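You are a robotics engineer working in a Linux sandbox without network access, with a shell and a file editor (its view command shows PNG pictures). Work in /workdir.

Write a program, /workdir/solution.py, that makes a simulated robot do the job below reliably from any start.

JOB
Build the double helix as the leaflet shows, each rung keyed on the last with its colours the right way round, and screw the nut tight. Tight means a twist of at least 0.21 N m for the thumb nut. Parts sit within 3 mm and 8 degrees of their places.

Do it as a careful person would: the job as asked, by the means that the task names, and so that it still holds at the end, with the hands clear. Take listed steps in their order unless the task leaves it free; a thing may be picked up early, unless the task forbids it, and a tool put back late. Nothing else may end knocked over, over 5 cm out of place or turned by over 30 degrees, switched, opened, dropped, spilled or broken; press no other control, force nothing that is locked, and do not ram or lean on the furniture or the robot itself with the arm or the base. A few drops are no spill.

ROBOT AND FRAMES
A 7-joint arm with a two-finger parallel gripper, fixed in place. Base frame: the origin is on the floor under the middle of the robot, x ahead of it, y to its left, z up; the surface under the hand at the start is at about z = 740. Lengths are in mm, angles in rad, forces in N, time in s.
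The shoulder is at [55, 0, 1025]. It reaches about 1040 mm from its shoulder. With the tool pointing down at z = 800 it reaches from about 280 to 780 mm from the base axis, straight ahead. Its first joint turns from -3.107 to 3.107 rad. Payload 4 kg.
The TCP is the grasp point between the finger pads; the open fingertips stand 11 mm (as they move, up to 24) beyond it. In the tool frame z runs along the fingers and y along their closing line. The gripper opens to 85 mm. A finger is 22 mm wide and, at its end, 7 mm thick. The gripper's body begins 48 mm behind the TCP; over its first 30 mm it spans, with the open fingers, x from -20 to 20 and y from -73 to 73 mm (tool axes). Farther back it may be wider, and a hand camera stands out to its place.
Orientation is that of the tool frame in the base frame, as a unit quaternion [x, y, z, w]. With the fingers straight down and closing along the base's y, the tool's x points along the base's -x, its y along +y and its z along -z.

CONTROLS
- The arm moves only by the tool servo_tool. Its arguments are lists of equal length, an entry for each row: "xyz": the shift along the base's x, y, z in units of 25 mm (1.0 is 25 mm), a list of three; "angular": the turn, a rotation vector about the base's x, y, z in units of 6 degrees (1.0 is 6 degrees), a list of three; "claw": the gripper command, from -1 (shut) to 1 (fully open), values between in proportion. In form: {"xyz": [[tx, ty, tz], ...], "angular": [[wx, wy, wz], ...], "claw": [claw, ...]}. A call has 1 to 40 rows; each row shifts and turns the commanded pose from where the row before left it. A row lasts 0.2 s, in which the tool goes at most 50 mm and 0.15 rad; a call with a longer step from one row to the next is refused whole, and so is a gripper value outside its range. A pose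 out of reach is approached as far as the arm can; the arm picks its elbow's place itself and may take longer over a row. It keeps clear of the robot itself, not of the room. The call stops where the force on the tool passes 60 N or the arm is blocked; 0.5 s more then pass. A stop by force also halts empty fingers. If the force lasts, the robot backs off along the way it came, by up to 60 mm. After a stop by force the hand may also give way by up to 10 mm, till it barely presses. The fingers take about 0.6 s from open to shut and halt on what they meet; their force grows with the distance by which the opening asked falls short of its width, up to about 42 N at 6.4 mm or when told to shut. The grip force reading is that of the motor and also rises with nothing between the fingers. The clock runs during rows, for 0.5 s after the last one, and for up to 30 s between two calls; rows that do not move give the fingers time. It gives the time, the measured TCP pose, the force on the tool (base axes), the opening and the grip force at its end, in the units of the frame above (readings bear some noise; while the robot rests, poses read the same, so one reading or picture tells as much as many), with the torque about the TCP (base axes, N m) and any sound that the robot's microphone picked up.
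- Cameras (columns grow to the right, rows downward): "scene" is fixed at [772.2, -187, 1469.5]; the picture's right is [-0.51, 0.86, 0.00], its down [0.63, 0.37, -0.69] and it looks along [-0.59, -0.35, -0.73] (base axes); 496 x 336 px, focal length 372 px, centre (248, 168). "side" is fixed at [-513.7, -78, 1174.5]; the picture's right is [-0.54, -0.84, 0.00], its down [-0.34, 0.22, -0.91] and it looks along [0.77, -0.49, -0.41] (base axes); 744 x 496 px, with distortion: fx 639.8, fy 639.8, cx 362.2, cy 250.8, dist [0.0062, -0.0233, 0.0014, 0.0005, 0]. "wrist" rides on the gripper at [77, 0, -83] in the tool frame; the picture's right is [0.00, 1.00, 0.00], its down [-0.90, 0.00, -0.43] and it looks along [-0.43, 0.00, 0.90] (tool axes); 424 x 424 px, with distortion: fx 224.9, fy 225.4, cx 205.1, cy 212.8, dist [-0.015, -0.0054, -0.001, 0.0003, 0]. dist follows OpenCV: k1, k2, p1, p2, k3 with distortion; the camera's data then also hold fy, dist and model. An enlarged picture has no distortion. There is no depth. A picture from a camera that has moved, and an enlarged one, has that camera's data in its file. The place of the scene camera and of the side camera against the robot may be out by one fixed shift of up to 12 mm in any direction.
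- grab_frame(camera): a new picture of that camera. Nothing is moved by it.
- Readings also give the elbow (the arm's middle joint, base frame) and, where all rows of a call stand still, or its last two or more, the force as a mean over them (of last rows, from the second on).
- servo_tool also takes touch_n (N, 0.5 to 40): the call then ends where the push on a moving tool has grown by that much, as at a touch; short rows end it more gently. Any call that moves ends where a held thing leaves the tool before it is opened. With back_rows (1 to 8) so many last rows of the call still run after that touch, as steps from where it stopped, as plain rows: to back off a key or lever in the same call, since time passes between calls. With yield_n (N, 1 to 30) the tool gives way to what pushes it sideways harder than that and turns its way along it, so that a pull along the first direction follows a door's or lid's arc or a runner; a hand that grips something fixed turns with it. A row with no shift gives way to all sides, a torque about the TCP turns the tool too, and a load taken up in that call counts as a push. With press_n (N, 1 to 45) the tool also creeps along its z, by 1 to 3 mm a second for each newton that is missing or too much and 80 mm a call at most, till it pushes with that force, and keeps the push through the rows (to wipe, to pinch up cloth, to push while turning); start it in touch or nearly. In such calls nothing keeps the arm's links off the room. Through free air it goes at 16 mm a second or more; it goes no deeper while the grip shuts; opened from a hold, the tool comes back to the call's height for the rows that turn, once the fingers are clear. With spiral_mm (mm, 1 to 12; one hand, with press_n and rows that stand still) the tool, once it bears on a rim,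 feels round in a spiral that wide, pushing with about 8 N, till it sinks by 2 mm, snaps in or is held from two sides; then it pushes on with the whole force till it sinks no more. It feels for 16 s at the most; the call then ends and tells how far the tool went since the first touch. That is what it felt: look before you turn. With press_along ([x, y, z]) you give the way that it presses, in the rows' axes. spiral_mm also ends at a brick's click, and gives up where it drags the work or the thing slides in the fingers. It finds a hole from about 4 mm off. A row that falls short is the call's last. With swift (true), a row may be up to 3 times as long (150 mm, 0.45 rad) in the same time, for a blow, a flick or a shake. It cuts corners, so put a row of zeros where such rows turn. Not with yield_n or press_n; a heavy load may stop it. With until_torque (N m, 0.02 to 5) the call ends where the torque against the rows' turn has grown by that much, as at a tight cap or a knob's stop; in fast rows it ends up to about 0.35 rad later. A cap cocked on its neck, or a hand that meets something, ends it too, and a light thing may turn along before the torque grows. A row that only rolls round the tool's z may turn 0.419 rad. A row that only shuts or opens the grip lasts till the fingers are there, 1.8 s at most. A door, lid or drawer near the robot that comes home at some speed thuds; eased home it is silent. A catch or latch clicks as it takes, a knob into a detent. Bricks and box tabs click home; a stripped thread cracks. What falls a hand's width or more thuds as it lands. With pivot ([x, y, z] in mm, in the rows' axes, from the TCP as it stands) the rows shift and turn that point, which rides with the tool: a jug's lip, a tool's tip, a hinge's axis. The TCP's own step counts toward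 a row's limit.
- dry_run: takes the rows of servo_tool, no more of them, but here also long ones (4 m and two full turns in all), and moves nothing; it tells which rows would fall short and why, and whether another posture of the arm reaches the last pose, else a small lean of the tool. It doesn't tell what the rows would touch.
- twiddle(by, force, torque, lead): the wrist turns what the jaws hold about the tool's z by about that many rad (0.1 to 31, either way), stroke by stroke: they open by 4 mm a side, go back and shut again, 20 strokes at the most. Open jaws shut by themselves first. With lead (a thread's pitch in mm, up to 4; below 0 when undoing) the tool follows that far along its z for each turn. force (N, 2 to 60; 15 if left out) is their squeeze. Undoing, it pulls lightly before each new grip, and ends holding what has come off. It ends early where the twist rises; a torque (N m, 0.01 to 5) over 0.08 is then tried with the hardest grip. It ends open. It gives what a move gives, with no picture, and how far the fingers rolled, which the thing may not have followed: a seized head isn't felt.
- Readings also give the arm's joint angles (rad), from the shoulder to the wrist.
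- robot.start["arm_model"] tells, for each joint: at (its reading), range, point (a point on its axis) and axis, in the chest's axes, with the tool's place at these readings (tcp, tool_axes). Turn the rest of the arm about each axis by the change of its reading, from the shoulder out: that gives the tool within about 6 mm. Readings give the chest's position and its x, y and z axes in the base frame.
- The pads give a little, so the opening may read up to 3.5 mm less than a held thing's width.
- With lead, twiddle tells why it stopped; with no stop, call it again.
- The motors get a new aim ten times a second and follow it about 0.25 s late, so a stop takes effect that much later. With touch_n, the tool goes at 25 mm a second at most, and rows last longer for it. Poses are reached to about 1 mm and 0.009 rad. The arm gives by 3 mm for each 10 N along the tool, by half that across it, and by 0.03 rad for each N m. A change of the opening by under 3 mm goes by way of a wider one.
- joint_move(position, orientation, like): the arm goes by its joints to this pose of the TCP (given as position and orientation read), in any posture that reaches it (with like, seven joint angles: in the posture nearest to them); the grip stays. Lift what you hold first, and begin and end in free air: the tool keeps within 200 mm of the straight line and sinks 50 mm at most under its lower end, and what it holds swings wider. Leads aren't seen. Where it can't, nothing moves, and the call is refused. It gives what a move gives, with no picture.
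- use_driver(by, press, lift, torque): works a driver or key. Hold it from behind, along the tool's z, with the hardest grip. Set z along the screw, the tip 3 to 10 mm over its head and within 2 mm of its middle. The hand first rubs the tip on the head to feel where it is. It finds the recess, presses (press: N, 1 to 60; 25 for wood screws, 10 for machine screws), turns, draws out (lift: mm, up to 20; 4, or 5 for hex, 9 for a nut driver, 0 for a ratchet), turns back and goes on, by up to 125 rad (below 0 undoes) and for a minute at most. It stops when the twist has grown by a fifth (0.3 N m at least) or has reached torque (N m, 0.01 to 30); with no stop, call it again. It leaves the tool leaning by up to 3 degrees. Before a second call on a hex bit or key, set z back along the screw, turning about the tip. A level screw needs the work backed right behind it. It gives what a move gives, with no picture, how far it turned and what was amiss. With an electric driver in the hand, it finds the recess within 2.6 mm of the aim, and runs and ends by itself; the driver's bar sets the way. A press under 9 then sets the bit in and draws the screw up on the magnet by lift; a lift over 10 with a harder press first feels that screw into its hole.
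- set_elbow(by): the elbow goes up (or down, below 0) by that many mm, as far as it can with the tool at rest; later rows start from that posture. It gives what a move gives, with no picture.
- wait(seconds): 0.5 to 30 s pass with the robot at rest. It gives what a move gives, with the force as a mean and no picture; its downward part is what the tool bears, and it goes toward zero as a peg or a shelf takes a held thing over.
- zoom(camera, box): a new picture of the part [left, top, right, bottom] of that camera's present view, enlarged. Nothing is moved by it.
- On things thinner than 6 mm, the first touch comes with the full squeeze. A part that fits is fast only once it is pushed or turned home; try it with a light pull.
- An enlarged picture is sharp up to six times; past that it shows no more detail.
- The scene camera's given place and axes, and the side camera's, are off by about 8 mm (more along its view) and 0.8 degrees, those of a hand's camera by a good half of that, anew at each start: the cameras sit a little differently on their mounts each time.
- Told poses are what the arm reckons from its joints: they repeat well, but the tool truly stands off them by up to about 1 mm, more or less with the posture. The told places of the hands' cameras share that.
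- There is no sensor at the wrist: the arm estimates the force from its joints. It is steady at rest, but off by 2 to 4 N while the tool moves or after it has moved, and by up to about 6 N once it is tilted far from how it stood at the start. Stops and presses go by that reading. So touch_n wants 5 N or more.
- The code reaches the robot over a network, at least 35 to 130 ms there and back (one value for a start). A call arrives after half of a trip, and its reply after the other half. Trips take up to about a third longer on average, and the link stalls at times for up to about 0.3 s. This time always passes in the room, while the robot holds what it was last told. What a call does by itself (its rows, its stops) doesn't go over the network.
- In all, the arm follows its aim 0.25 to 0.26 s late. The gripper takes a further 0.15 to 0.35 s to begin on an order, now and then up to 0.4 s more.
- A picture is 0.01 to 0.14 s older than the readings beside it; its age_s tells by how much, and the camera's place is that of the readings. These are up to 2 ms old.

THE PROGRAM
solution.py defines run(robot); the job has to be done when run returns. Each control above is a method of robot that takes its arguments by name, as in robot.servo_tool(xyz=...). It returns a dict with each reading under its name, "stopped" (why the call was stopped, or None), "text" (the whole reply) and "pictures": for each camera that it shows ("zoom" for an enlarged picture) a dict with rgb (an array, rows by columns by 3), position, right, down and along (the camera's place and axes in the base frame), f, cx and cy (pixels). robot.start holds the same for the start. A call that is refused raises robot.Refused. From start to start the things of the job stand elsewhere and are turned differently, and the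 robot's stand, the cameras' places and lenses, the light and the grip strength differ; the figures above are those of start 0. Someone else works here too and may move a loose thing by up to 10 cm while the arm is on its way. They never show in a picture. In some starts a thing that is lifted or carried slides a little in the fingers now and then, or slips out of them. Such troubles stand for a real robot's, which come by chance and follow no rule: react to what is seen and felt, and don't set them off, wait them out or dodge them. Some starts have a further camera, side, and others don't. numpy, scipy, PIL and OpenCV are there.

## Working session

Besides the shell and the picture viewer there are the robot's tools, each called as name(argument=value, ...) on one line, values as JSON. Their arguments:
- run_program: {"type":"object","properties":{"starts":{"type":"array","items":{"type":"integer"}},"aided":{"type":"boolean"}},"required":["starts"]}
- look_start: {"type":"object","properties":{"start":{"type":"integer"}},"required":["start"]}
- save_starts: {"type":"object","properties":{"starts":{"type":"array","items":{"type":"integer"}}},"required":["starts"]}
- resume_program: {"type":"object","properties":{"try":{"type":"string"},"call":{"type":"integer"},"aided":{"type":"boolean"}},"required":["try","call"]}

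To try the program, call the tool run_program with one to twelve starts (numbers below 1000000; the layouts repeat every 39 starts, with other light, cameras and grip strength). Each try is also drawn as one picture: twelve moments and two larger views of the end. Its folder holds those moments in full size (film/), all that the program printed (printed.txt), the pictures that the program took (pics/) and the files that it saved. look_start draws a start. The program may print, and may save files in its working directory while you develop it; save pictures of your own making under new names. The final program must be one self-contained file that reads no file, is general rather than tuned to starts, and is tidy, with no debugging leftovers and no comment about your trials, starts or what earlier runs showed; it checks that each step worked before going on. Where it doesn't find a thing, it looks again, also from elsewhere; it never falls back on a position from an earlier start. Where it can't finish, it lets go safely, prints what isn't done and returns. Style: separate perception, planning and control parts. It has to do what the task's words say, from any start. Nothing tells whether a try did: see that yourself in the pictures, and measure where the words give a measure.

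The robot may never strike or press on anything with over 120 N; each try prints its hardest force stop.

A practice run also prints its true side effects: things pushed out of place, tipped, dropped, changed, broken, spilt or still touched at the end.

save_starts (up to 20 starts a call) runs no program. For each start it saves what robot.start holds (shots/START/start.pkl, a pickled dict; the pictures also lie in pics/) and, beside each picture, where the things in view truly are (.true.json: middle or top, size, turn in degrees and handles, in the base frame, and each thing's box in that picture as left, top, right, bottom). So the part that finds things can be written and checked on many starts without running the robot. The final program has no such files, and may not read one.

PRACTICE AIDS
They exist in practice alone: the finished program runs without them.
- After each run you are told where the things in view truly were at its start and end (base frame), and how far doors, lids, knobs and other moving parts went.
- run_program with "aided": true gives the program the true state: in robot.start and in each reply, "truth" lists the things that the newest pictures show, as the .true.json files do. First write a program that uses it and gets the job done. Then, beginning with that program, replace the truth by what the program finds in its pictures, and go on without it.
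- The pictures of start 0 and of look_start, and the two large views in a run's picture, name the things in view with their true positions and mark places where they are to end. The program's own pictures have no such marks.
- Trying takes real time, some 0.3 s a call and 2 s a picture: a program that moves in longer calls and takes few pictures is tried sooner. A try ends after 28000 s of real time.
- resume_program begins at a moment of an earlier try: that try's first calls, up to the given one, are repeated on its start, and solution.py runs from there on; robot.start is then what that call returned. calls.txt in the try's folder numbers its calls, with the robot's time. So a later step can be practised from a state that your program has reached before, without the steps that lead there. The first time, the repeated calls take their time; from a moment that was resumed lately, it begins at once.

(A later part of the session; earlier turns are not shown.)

run_program(starts=[0,1,2,3,5,6,7,9,11,12,13,14])

```text
start 0: the program ran to its end; ended at 1309 s after 773 calls; force stops 0; side effects: none; picture: runs/047_start0/film.png
truly, at the start (base frame, mm): helix stand middle [178.0, -559.0, 847.0], turned -75.0 degrees; red and yellow rung middle [282.0, -351.0, 752.0], turned 82.0 degrees; green and blue rung middle [-152.0, -507.0, 752.0], turned -149.0 degrees; red and yellow rung middle [23.0, -546.0, 753.0], turned -89.0 degrees; green and blue rung middle [550.0, -512.0, 753.0], turned -75.0 degrees; green and blue rung middle [176.0, -363.0, 753.0], turned -20.0 degrees; red and yellow rung middle [311.0, -576.0, 753.0], turned 95.0 degrees; green and blue rung middle [18.0, -367.0, 753.0], turned 120.0 degrees; red and yellow rung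 middle [-46.0, -586.0, 753.0], turned -98.0 degrees; red and yellow rung middle [402.0, -553.0, 753.0], turned -86.0 degrees; green and blue rung middle [417.0, -370.0, 753.0], turned -81.0 degrees; thumb nut middle [375.0, -681.0, 749.0], turned 58.0 degrees; helix leaflet middle [68.0, -816.0, 873.0], turned 166.0 degrees
truly, at the end (base frame, mm): helix stand middle [177.0, -560.0, 847.0], turned -75.0 degrees; red and yellow rung middle [178.0, -560.0, 778.0], turned -75.0 degrees; green and blue rung middle [178.0, -560.0, 846.0], turned -110.0 degrees; red and yellow rung middle [178.0, -560.0, 863.0], turned 105.0 degrees; green and blue rung middle [178.0, -560.0, 795.0], turned -39.0 degrees; green and blue rung middle [178.0, -560.0, 931.0], turned 69.0 degrees; red and yellow rung middle [177.0, -560.0, 812.0], turned 178.0 degrees; green and blue rung middle [177.0, -560.0, 829.0], turned -147.0 degrees; red and yellow rung middle [177.0, -560.0, 914.0], turned -148.0 degrees; red and yellow rung middle [178.0, -560.0, 897.0], turned -3.0 degrees; green and blue rung middle [178.0, -560.0, 880.0], turned 141.0 degrees; thumb nut middle [177.0, -560.0, 949.0], turned 0.0 degrees; helix leaflet middle [68.0, -816.0, 873.0], turned 166.0 degrees
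Done

start 1: the program ran to its end; ended at 1185 s after 747 calls; force stops 0; side effects: none; picture: runs/047_start1/film.png
truly, at the start (base frame, mm): helix stand middle [77.0, -396.0, 847.0], turned 87.0 degrees; red and yellow rung middle [213.0, -369.0, 753.0], turned -94.0 degrees; green and blue rung middle [-213.0, -458.0, 753.0], turned 91.0 degrees; red and yellow rung middle [-12.0, -562.0, 753.0], turned -99.0 degrees; green and blue rung middle [423.0, -351.0, 752.0], turned -135.0 degrees; green and blue rung middle [-54.0, -400.0, 753.0], turned -86.0 degrees; red and yellow rung middle [162.0, -567.0, 753.0], turned 89.0 degrees; green and blue rung middle [-131.0, -355.0, 753.0], turned 101.0 degrees; red and yellow rung middle [-102.0, -558.0, 753.0], turned -100.0 degrees; red and yellow rung middle [286.0, -539.0, 753.0], turned -77.0 degrees; green and blue rung middle [312.0, -389.0, 753.0], turned -105.0 degrees; thumb nut middle [361.0, -494.0, 749.0], turned -55.0 degrees
truly, at the end (base frame, mm): helix stand middle [77.0, -396.0, 847.0], turned 87.0 degrees; red and yellow rung middle [76.0, -396.0, 812.0], turned -21.0 degrees; green and blue rung middle [76.0, -396.0, 795.0], turned 123.0 degrees; red and yellow rung middle [76.0, -396.0, 778.0], turned 87.0 degrees; green and blue rung middle [76.0, -396.0, 846.0], turned 51.0 degrees; green and blue rung middle [77.0, -396.0, 931.0], turned -130.0 degrees; red and yellow rung middle [77.0, -396.0, 914.0], turned 14.0 degrees; green and blue rung middle [77.0, -397.0, 880.0], turned -58.0 degrees; red and yellow rung middle [77.0, -396.0, 897.0], turned 158.0 degrees; red and yellow rung middle [76.0, -396.0, 863.0], turned -94.0 degrees; green and blue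 rung middle [76.0, -396.0, 829.0], turned 15.0 degrees; thumb nut middle [77.0, -396.0, 949.0], turned -55.0 degrees
Setback: the green and blue rung is not seen in the fingers.
Done

start 2: the program ran to its end; ended at 1593 s after 916 calls; force stops 0; side effects: none; picture: runs/047_start2/film.png
truly, at the start (base frame, mm): helix stand middle [184.0, -646.0, 847.0], turned 4.0 degrees; red and yellow rung middle [209.0, -478.0, 753.0], turned -109.0 degrees; green and blue rung middle [-133.0, -615.0, 753.0], turned 58.0 degrees; red and yellow rung middle [37.0, -647.0, 753.0], turned -104.0 degrees; green and blue rung middle [477.0, -543.0, 752.0], turned -102.0 degrees; green and blue rung middle [59.0, -500.0, 753.0], turned -103.0 degrees; red and yellow rung middle [307.0, -634.0, 753.0], turned 81.0 degrees; green and blue rung middle [-67.0, -471.0, 753.0], turned 101.0 degrees; red and yellow rung middle [-40.0, -650.0, 753.0], turned -93.0 degrees; red and yellow rung middle [387.0, -654.0, 753.0], turned -84.0 degrees; green and blue rung middle [319.0, -474.0, 753.0], turned -76.0 degrees; thumb nut middle [469.0, -712.0, 749.0], turned 24.0 degrees
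truly, at the end (base frame, mm): helix stand middle [184.0, -646.0, 847.0], turned 4.0 degrees; red and yellow rung middle [185.0, -646.0, 863.0], turned -175.0 degrees; green and blue rung middle [185.0, -646.0, 880.0], turned -139.0 degrees; red and yellow rung middle [185.0, -646.0, 778.0], turned 4.0 degrees; green and blue rung middle [185.0, -646.0, 931.0], turned 147.0 degrees; green and blue rung middle [184.0, -646.0, 795.0], turned 40.0 degrees; red and yellow rung middle [185.0, -646.0, 897.0], turned 77.0 degrees; green and blue rung middle [185.0, -646.0, 846.0], turned -31.0 degrees; red and yellow rung middle [185.0, -646.0, 812.0], turned -103.0 degrees; red and yellow rung middle [185.0, -646.0, 914.0], turned -68.0 degrees; green and blue rung middle [184.0, -646.0, 829.0], turned -68.0 degrees; thumb nut middle [184.0, -646.0, 949.0], turned -28.0 degrees; helix leaflet middle [106.0, -861.0, 873.0], turned -175.0 degrees
Done

start 3: the program ran to its end; ended at 1558 s after 1023 calls; force stops 0; side effects: none; picture: runs/047_start3/film.png
truly, at the start (base frame, mm): helix stand middle [122.0, -459.0, 847.0], turned -97.0 degrees; red and yellow rung middle [258.0, -404.0, 753.0], turned -76.0 degrees; green and blue rung middle [-201.0, -480.0, 752.0], turned 167.0 degrees; red and yellow rung middle [49.0, -670.0, 753.0], turned -82.0 degrees; green and blue rung middle [415.0, -447.0, 753.0], turned 101.0 degrees; green and blue rung middle [-21.0, -444.0, 753.0], turned -84.0 degrees; red and yellow rung middle [153.0, -669.0, 753.0], turned 119.0 degrees; green and blue rung middle [-91.0, -424.0, 753.0], turned 86.0 degrees; red and yellow rung middle [-80.0, -641.0, 753.0], turned -118.0 degrees; red and yellow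 rung middle [331.0, -651.0, 753.0], turned -70.0 degrees; green and blue rung middle [331.0, -497.0, 753.0], turned -89.0 degrees; thumb nut middle [453.0, -573.0, 749.0], turned 29.0 degrees
truly, at the end (base frame, mm): helix stand middle [122.0, -459.0, 847.0], turned -97.0 degrees; red and yellow rung middle [122.0, -459.0, 914.0], turned -170.0 degrees; green and blue rung middle [122.0, -459.0, 829.0], turned -169.0 degrees; red and yellow rung middle [121.0, -459.0, 812.0], turned 155.0 degrees; green and blue rung middle [122.0, -459.0, 880.0], turned 119.0 degrees; green and blue rung middle [122.0, -459.0, 795.0], turned -61.0 degrees; red and yellow rung middle [122.0, -459.0, 778.0], turned -98.0 degrees; green and blue rung middle [121.0, -459.0, 846.0], turned -133.0 degrees; red and yellow rung middle [121.0, -459.0, 863.0], turned 83.0 degrees; red and yellow rung middle [121.0, -459.0, 897.0], turned -25.0 degrees; green and blue rung middle [122.0, -459.0, 931.0], turned 46.0 degrees; thumb nut middle [122.0, -459.0, 949.0], turned -49.0 degrees
Setback: the fingers have closed: the green and blue rung is out of them.
Setback: the green and blue rung is not as it was seen.
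Setback: the fingers have closed: the blue and green rung is out of them.
Setback: the green and blue rung is not as it was seen.
Done

start 5: the program ran to its end; ended at 1206 s after 732 calls; force stops 0; side effects: none; picture: runs/047_start5/film.png
truly, at the start (base frame, mm): helix stand middle [441.0, -276.0, 847.0], turned -118.0 degrees; red and yellow rung middle [330.0, -101.0, 752.0], turned -71.0 degrees; green and blue rung middle [120.0, -368.0, 753.0], turned 152.0 degrees; red and yellow rung middle [342.0, -376.0, 753.0], turned -46.0 degrees; green and blue rung middle [521.0, 59.0, 753.0], turned 125.0 degrees; green and blue rung middle [233.0, -224.0, 753.0], turned -41.0 degrees; red and yellow rung middle [565.0, -216.0, 753.0], turned 132.0 degrees; green and blue rung middle [183.0, -287.0, 753.0], turned 144.0 degrees; red and yellow rung middle [308.0, -478.0, 753.0], turned -35.0 degrees; red and yellow rung middle [646.0, -158.0, 753.0], turned -43.0 degrees; green and blue rung middle [420.0, -49.0, 753.0], turned -39.0 degrees; thumb nut middle [655.0, -5.0, 749.0], turned 130.0 degrees; helix leaflet middle [586.0, -519.0, 873.0], turned -145.0 degrees
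truly, at the end (base frame, mm): helix stand middle [441.0, -276.0, 847.0], turned -118.0 degrees; red and yellow rung middle [441.0, -276.0, 778.0], turned -118.0 degrees; green and blue rung middle [441.0, -277.0, 931.0], turned 26.0 degrees; red and yellow rung middle [441.0, -277.0, 863.0], turned 62.0 degrees; green and blue rung middle [441.0, -276.0, 829.0], turned 170.0 degrees; green and blue rung middle [441.0, -276.0, 846.0], turned -154.0 degrees; red and yellow rung middle [441.0, -276.0, 812.0], turned 134.0 degrees; green and blue rung middle [441.0, -276.0, 880.0], turned 98.0 degrees; red and yellow rung middle [441.0, -276.0, 914.0], turned 170.0 degrees; red and yellow rung middle [441.0, -276.0, 897.0], turned -46.0 degrees; green and blue rung middle [441.0, -277.0, 795.0], turned -82.0 degrees; thumb nut middle [441.0, -276.0, 949.0], turned -18.0 degrees; helix leaflet middle [586.0, -519.0, 873.0], turned -145.0 degrees
Done

start 6: the program ran to its end; ended at 1604 s after 1020 calls; force stops 0; side effects: none; picture: runs/047_start6/film.png
truly, at the start (base frame, mm): helix stand middle [216.0, -550.0, 847.0], turned -83.0 degrees; red and yellow rung middle [251.0, -364.0, 753.0], turned -57.0 degrees; green and blue rung middle [-90.0, -483.0, 753.0], turned 114.0 degrees; red and yellow rung middle [81.0, -534.0, 753.0], turned -97.0 degrees; green and blue rung middle [510.0, -392.0, 753.0], turned 92.0 degrees; green and blue rung middle [143.0, -395.0, 753.0], turned -90.0 degrees; red and yellow rung middle [351.0, -498.0, 753.0], turned 94.0 degrees; green and blue rung middle [45.0, -365.0, 753.0], turned 66.0 degrees; red and yellow rung middle [-3.0, -553.0, 753.0], turned -90.0 degrees; red and yellow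 rung middle [474.0, -560.0, 753.0], turned -119.0 degrees; green and blue rung middle [379.0, -354.0, 753.0], turned -108.0 degrees; thumb nut middle [589.0, -460.0, 749.0], turned -137.0 degrees
truly, at the end (base frame, mm): helix stand middle [216.0, -550.0, 847.0], turned -83.0 degrees; red and yellow rung middle [217.0, -550.0, 812.0], turned 169.0 degrees; green and blue rung middle [216.0, -550.0, 846.0], turned -119.0 degrees; red and yellow rung middle [216.0, -550.0, 863.0], turned 97.0 degrees; green and blue rung middle [216.0, -550.0, 829.0], turned -155.0 degrees; green and blue rung middle [217.0, -550.0, 880.0], turned 133.0 degrees; red and yellow rung middle [216.0, -550.0, 914.0], turned -155.0 degrees; green and blue rung middle [216.0, -550.0, 795.0], turned -47.0 degrees; red and yellow rung middle [216.0, -550.0, 897.0], turned -10.0 degrees; red and yellow rung middle [216.0, -551.0, 778.0], turned -83.0 degrees; green and blue rung middle [216.0, -550.0, 931.0], turned 61.0 degrees; thumb nut middle [216.0, -550.0, 949.0], turned -177.0 degrees; helix leaflet middle [330.0, -794.0, 873.0], turned -165.0 degrees
Setback the blue and green rung has slid in the fingers
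Setback the fingers have closed: the blue and green rung is out of them
Setback: the fingers have closed: the green and blue rung is out of them.
Setback: the green and blue rung is not as it was seen.
Setback: the fingers have closed: the blue and green rung is out of them.
Setback: the fingers have closed: the nut is out of them.
Done

start 7: the program ran to its end; ended at 1993 s after 1176 calls; force stops 0; side effects: none; picture: runs/047_start7/film.png
truly, at the start (base frame, mm): helix stand middle [168.0, -537.0, 847.0], turned -170.0 degrees; red and yellow rung middle [312.0, -459.0, 753.0], turned -93.0 degrees; green and blue rung middle [-163.0, -547.0, 753.0], turned 89.0 degrees; red and yellow rung middle [40.0, -602.0, 753.0], turned -100.0 degrees; green and blue rung middle [519.0, -477.0, 753.0], turned 119.0 degrees; green and blue rung middle [40.0, -441.0, 753.0], turned -94.0 degrees; red and yellow rung middle [302.0, -601.0, 753.0], turned 83.0 degrees; green and blue rung middle [-70.0, -410.0, 753.0], turned 64.0 degrees; red and yellow rung middle [-38.0, -721.0, 753.0], turned -88.0 degrees; red and yellow rung middle [376.0, -594.0, 753.0], turned -95.0 degrees; green and blue rung middle [388.0, -409.0, 753.0], turned -78.0 degrees; thumb nut middle [556.0, -591.0, 749.0], turned 103.0 degrees; helix leaflet middle [284.0, -801.0, 873.0], turned 173.0 degrees
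truly, at the end (base frame, mm): helix stand middle [168.0, -537.0, 847.0], turned -170.0 degrees; red and yellow rung middle [168.0, -537.0, 914.0], turned 117.0 degrees; green and blue rung middle [167.0, -536.0, 931.0], turned -27.0 degrees; red and yellow rung middle [169.0, -537.0, 778.0], turned -170.0 degrees; green and blue rung middle [168.0, -537.0, 846.0], turned 153.0 degrees; green and blue rung middle [168.0, -537.0, 795.0], turned -134.0 degrees; red and yellow rung middle [168.0, -537.0, 812.0], turned 82.0 degrees; green and blue rung middle [168.0, -537.0, 880.0], turned 46.0 degrees; red and yellow rung middle [168.0, -537.0, 863.0], turned 9.0 degrees; red and yellow rung middle [168.0, -537.0, 897.0], turned -99.0 degrees; green and blue rung middle [168.0, -537.0, 829.0], turned 118.0 degrees; thumb nut middle [168.0, -537.0, 949.0], turned 174.0 degrees; helix leaflet middle [284.0, -801.0, 873.0], turned 173.0 degrees
Setback the fingers have closed: the green and blue rung is out of them
Setback: the green and blue rung is not as it was seen.
Done

start 9: the program ran to its end; ended at 1409 s after 841 calls; force stops 0; side effects: none; picture: runs/047_start9/film.png
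truly, at the start (base frame, mm): helix stand middle [462.0, -352.0, 847.0], turned -140.0 degrees; red and yellow rung middle [392.0, -189.0, 753.0], turned -59.0 degrees; green and blue rung middle [192.0, -502.0, 752.0], turned -43.0 degrees; red and yellow rung middle [391.0, -445.0, 753.0], turned -45.0 degrees; green and blue rung middle [686.0, -97.0, 753.0], turned 145.0 degrees; green and blue rung middle [282.0, -311.0, 753.0], turned -54.0 degrees; red and yellow rung middle [551.0, -262.0, 753.0], turned 129.0 degrees; green and blue rung middle [225.0, -388.0, 753.0], turned 112.0 degrees; red and yellow rung middle [351.0, -552.0, 753.0], turned -55.0 degrees; red and yellow rung middle [639.0, -206.0, 753.0], turned -34.0 degrees; green and blue rung middle [521.0, -76.0, 753.0], turned -88.0 degrees; thumb nut middle [644.0, 1.0, 749.0], turned 31.0 degrees; helix leaflet middle [651.0, -443.0, 873.0], turned -135.0 degrees
truly, at the end (base frame, mm): helix stand middle [462.0, -352.0, 847.0], turned -140.0 degrees; red and yellow rung middle [463.0, -352.0, 812.0], turned 112.0 degrees; green and blue rung middle [462.0, -352.0, 829.0], turned 148.0 degrees; red and yellow rung middle [462.0, -352.0, 778.0], turned -140.0 degrees; green and blue rung middle [462.0, -352.0, 931.0], turned 4.0 degrees; green and blue rung middle [462.0, -352.0, 846.0], turned -176.0 degrees; red and yellow rung middle [462.0, -352.0, 914.0], turned 148.0 degrees; green and blue rung middle [462.0, -351.0, 880.0], turned 76.0 degrees; red and yellow rung middle [462.0, -352.0, 863.0], turned 39.0 degrees; red and yellow rung middle [462.0, -352.0, 897.0], turned -68.0 degrees; green and blue rung middle [462.0, -351.0, 795.0], turned -104.0 degrees; thumb nut middle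 [462.0, -352.0, 949.0], turned 19.0 degrees; helix leaflet middle [651.0, -443.0, 873.0], turned -135.0 degrees
Setback the red and yellow rung is not as it was seen
Done

start 11: the program ran to its end; ended at 1433 s after 883 calls; force stops 0; side effects: none; picture: runs/047_start11/film.png
truly, at the start (base frame, mm): helix stand middle [133.0, -528.0, 847.0], turned -82.0 degrees; red and yellow rung middle [260.0, -540.0, 753.0], turned -91.0 degrees; green and blue rung middle [-186.0, -631.0, 753.0], turned 82.0 degrees; red and yellow rung middle [41.0, -716.0, 752.0], turned -164.0 degrees; green and blue rung middle [433.0, -581.0, 753.0], turned 94.0 degrees; green and blue rung middle [-7.0, -535.0, 753.0], turned -71.0 degrees; red and yellow rung middle [258.0, -684.0, 753.0], turned 90.0 degrees; green and blue rung middle [-116.0, -548.0, 753.0], turned 91.0 degrees; red and yellow rung middle [-95.0, -690.0, 753.0], turned -86.0 degrees; red and yellow rung middle [334.0, -765.0, 753.0], turned -94.0 degrees; green and blue rung middle [349.0, -506.0, 753.0], turned -107.0 degrees; thumb nut middle [473.0, -691.0, 749.0], turned 108.0 degrees
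truly, at the end (base frame, mm): helix stand middle [133.0, -528.0, 847.0], turned -82.0 degrees; red and yellow rung middle [133.0, -529.0, 778.0], turned -82.0 degrees; green and blue rung middle [132.0, -529.0, 880.0], turned 133.0 degrees; red and yellow rung middle [133.0, -529.0, 897.0], turned -11.0 degrees; green and blue rung middle [133.0, -529.0, 829.0], turned -155.0 degrees; green and blue rung middle [133.0, -529.0, 846.0], turned -119.0 degrees; red and yellow rung middle [132.0, -529.0, 863.0], turned 98.0 degrees; green and blue rung middle [132.0, -529.0, 931.0], turned 61.0 degrees; red and yellow rung middle [132.0, -529.0, 812.0], turned 170.0 degrees; red and yellow rung middle [132.0, -529.0, 914.0], turned -155.0 degrees; green and blue rung middle [133.0, -529.0, 795.0], turned -46.0 degrees; thumb nut middle [133.0, -528.0, 949.0], turned 180.0 degrees; helix leaflet middle [51.0, -885.0, 873.0], turned 176.0 degrees
Done

start 12: the program ran to its end; ended at 1332 s after 795 calls; force stops 0; side effects: none; picture: runs/047_start12/film.png
truly, at the start (base frame, mm): helix stand middle [181.0, -592.0, 847.0], turned 101.0 degrees; red and yellow rung middle [258.0, -414.0, 753.0], turned -117.0 degrees; green and blue rung middle [-116.0, -464.0, 752.0], turned 79.0 degrees; red and yellow rung middle [44.0, -574.0, 753.0], turned -82.0 degrees; green and blue rung middle [458.0, -426.0, 753.0], turned 87.0 degrees; green and blue rung middle [58.0, -433.0, 752.0], turned -175.0 degrees; red and yellow rung middle [307.0, -607.0, 753.0], turned 87.0 degrees; green and blue rung middle [-44.0, -445.0, 753.0], turned 91.0 degrees; red and yellow rung middle [-44.0, -644.0, 753.0], turned -88.0 degrees; red and yellow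 rung middle [399.0, -581.0, 753.0], turned -91.0 degrees; green and blue rung middle [362.0, -397.0, 753.0], turned -91.0 degrees; thumb nut middle [462.0, -584.0, 749.0], turned -179.0 degrees
truly, at the end (base frame, mm): helix stand middle [181.0, -592.0, 847.0], turned 101.0 degrees; red and yellow rung middle [181.0, -592.0, 897.0], turned 172.0 degrees; green and blue rung middle [181.0, -592.0, 931.0], turned -116.0 degrees; red and yellow rung middle [181.0, -592.0, 914.0], turned 29.0 degrees; green and blue rung middle [182.0, -592.0, 829.0], turned 29.0 degrees; green and blue rung middle [181.0, -593.0, 846.0], turned 64.0 degrees; red and yellow rung middle [182.0, -592.0, 778.0], turned 101.0 degrees; green and blue rung middle [181.0, -592.0, 880.0], turned -44.0 degrees; red and yellow rung middle [181.0, -592.0, 863.0], turned -80.0 degrees; red and yellow rung middle [182.0, -592.0, 812.0], turned -7.0 degrees; green and blue rung middle [181.0, -592.0, 795.0], turned 137.0 degrees; thumb nut middle [181.0, -592.0, 949.0], turned 85.0 degrees; helix leaflet middle [298.0, -873.0, 873.0], turned 171.0 degrees
Setback: the fingers have closed: the red and yellow rung is out of them.
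Setback: the blue and green rung is not seen in the fingers.
Setback: the fingers have closed: the blue and green rung is out of them.
Done

start 13: the program ran to its end; ended at 5591 s after 2739 calls; force stops 0; side effects: hx nut on the floor; picture: runs/047_start13/film.png
truly, at the start (base frame, mm): helix stand middle [70.0, -383.0, 847.0], turned -158.0 degrees; red and yellow rung middle [206.0, -375.0, 753.0], turned -88.0 degrees; green and blue rung middle [-245.0, -549.0, 753.0], turned 70.0 degrees; red and yellow rung middle [40.0, -615.0, 753.0], turned -122.0 degrees; green and blue rung middle [373.0, -442.0, 753.0], turned 96.0 degrees; green and blue rung middle [-70.0, -389.0, 753.0], turned -97.0 degrees; red and yellow rung middle [201.0, -610.0, 753.0], turned 71.0 degrees; green and blue rung middle [-176.0, -377.0, 753.0], turned 97.0 degrees; red and yellow rung middle [-80.0, -542.0, 753.0], turned -112.0 degrees; red and yellow rung middle [323.0, -584.0, 753.0], turned -76.0 degrees; green and blue rung middle [271.0, -377.0, 753.0], turned -93.0 degrees; thumb nut middle [467.0, -474.0, 749.0], turned 35.0 degrees
truly, at the end (base frame, mm): helix stand middle [70.0, -383.0, 847.0], turned -158.0 degrees; red and yellow rung middle [70.0, -383.0, 897.0], turned -86.0 degrees; green and blue rung middle [70.0, -383.0, 931.0], turned -14.0 degrees; red and yellow rung middle [70.0, -383.0, 812.0], turned 94.0 degrees; green and blue rung middle [70.0, -383.0, 846.0], turned 165.0 degrees; green and blue rung middle [70.0, -383.0, 795.0], turned -123.0 degrees; red and yellow rung middle [70.0, -383.0, 778.0], turned -158.0 degrees; green and blue rung middle [70.0, -383.0, 829.0], turned 130.0 degrees; red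 and yellow rung middle [70.0, -383.0, 914.0], turned 130.0 degrees; red and yellow rung middle [70.0, -383.0, 863.0], turned 22.0 degrees; green and blue rung middle [70.0, -383.0, 880.0], turned 58.0 degrees; thumb nut middle [455.0, -216.0, 15.0], turned -174.0 degrees
Setback the fingers have closed: the nut is out of them
Setback: the red and yellow rung has slid in the fingers.
Setback: the nut is not to be seen on the table.
Setback: the nut is not seen on the rod.
Setback: the nut is not to be seen on the table.
Setback: the nut is not seen on the rod.
Setback: the nut is not to be seen on the table.
Setback: the nut is not seen on the rod.
Setback: the nut is not to be seen on the table.
Setback: the nut is not seen on the rod.
Setback: the nut is not to be seen on the table.
Setback: the nut is not seen on the rod.
Setback: the nut is not to be seen on the table.
Setback: the nut is not seen on the rod.
Setback: the nut is not to be seen on the table.
Not done

start 14: the program ran to its end; ended at 1238 s after 789 calls; force stops 0; side effects: none; picture: runs/047_start14/film.png
truly, at the start (base frame, mm): helix stand middle [409.0, -382.0, 847.0], turned -58.0 degrees; red and yellow rung middle [365.0, -166.0, 753.0], turned -45.0 degrees; green and blue rung middle [102.0, -544.0, 752.0], turned 82.0 degrees; red and yellow rung middle [330.0, -495.0, 753.0], turned -43.0 degrees; green and blue rung middle [519.0, -51.0, 753.0], turned 148.0 degrees; green and blue rung middle [222.0, -292.0, 753.0], turned -66.0 degrees; red and yellow rung middle [566.0, -328.0, 753.0], turned 134.0 degrees; green and blue rung middle [138.0, -414.0, 753.0], turned 132.0 degrees; red and yellow rung middle [220.0, -520.0, 753.0], turned -45.0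 degrees; red and yellow rung middle [582.0, -228.0, 753.0], turned -45.0 degrees; green and blue rung middle [431.0, -85.0, 753.0], turned -30.0 degrees; thumb nut middle [618.0, -96.0, 749.0], turned 92.0 degrees; short thermometer middle [843.0, -15.0, 848.0], turned -135.0 degrees
truly, at the end (base frame, mm): helix stand middle [409.0, -382.0, 847.0], turned -58.0 degrees; red and yellow rung middle [410.0, -383.0, 863.0], turned 121.0 degrees; green and blue rung middle [410.0, -383.0, 880.0], turned 157.0 degrees; red and yellow rung middle [409.0, -383.0, 778.0], turned -58.0 degrees; green and blue rung middle [409.0, -383.0, 795.0], turned -22.0 degrees; green and blue rung middle [409.0, -383.0, 829.0], turned -130.0 degrees; red and yellow rung middle [409.0, -383.0, 914.0], turned -130.0 degrees; green and blue rung middle [410.0, -382.0, 931.0], turned 85.0 degrees; red and yellow rung middle [410.0, -382.0, 812.0], turned -166.0 degrees; red and yellow rung middle [409.0, -383.0, 897.0], turned 13.0 degrees; green and blue rung middle [409.0, -382.0, 846.0], turned -95.0 degrees; thumb nut middle [409.0, -382.0, 949.0], turned 10.0 degrees; helix leaflet middle [528.0, -615.0, 873.0], turned -135.0 degrees
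Setback: the fingers have closed: the blue and green rung is out of them.
Done
```

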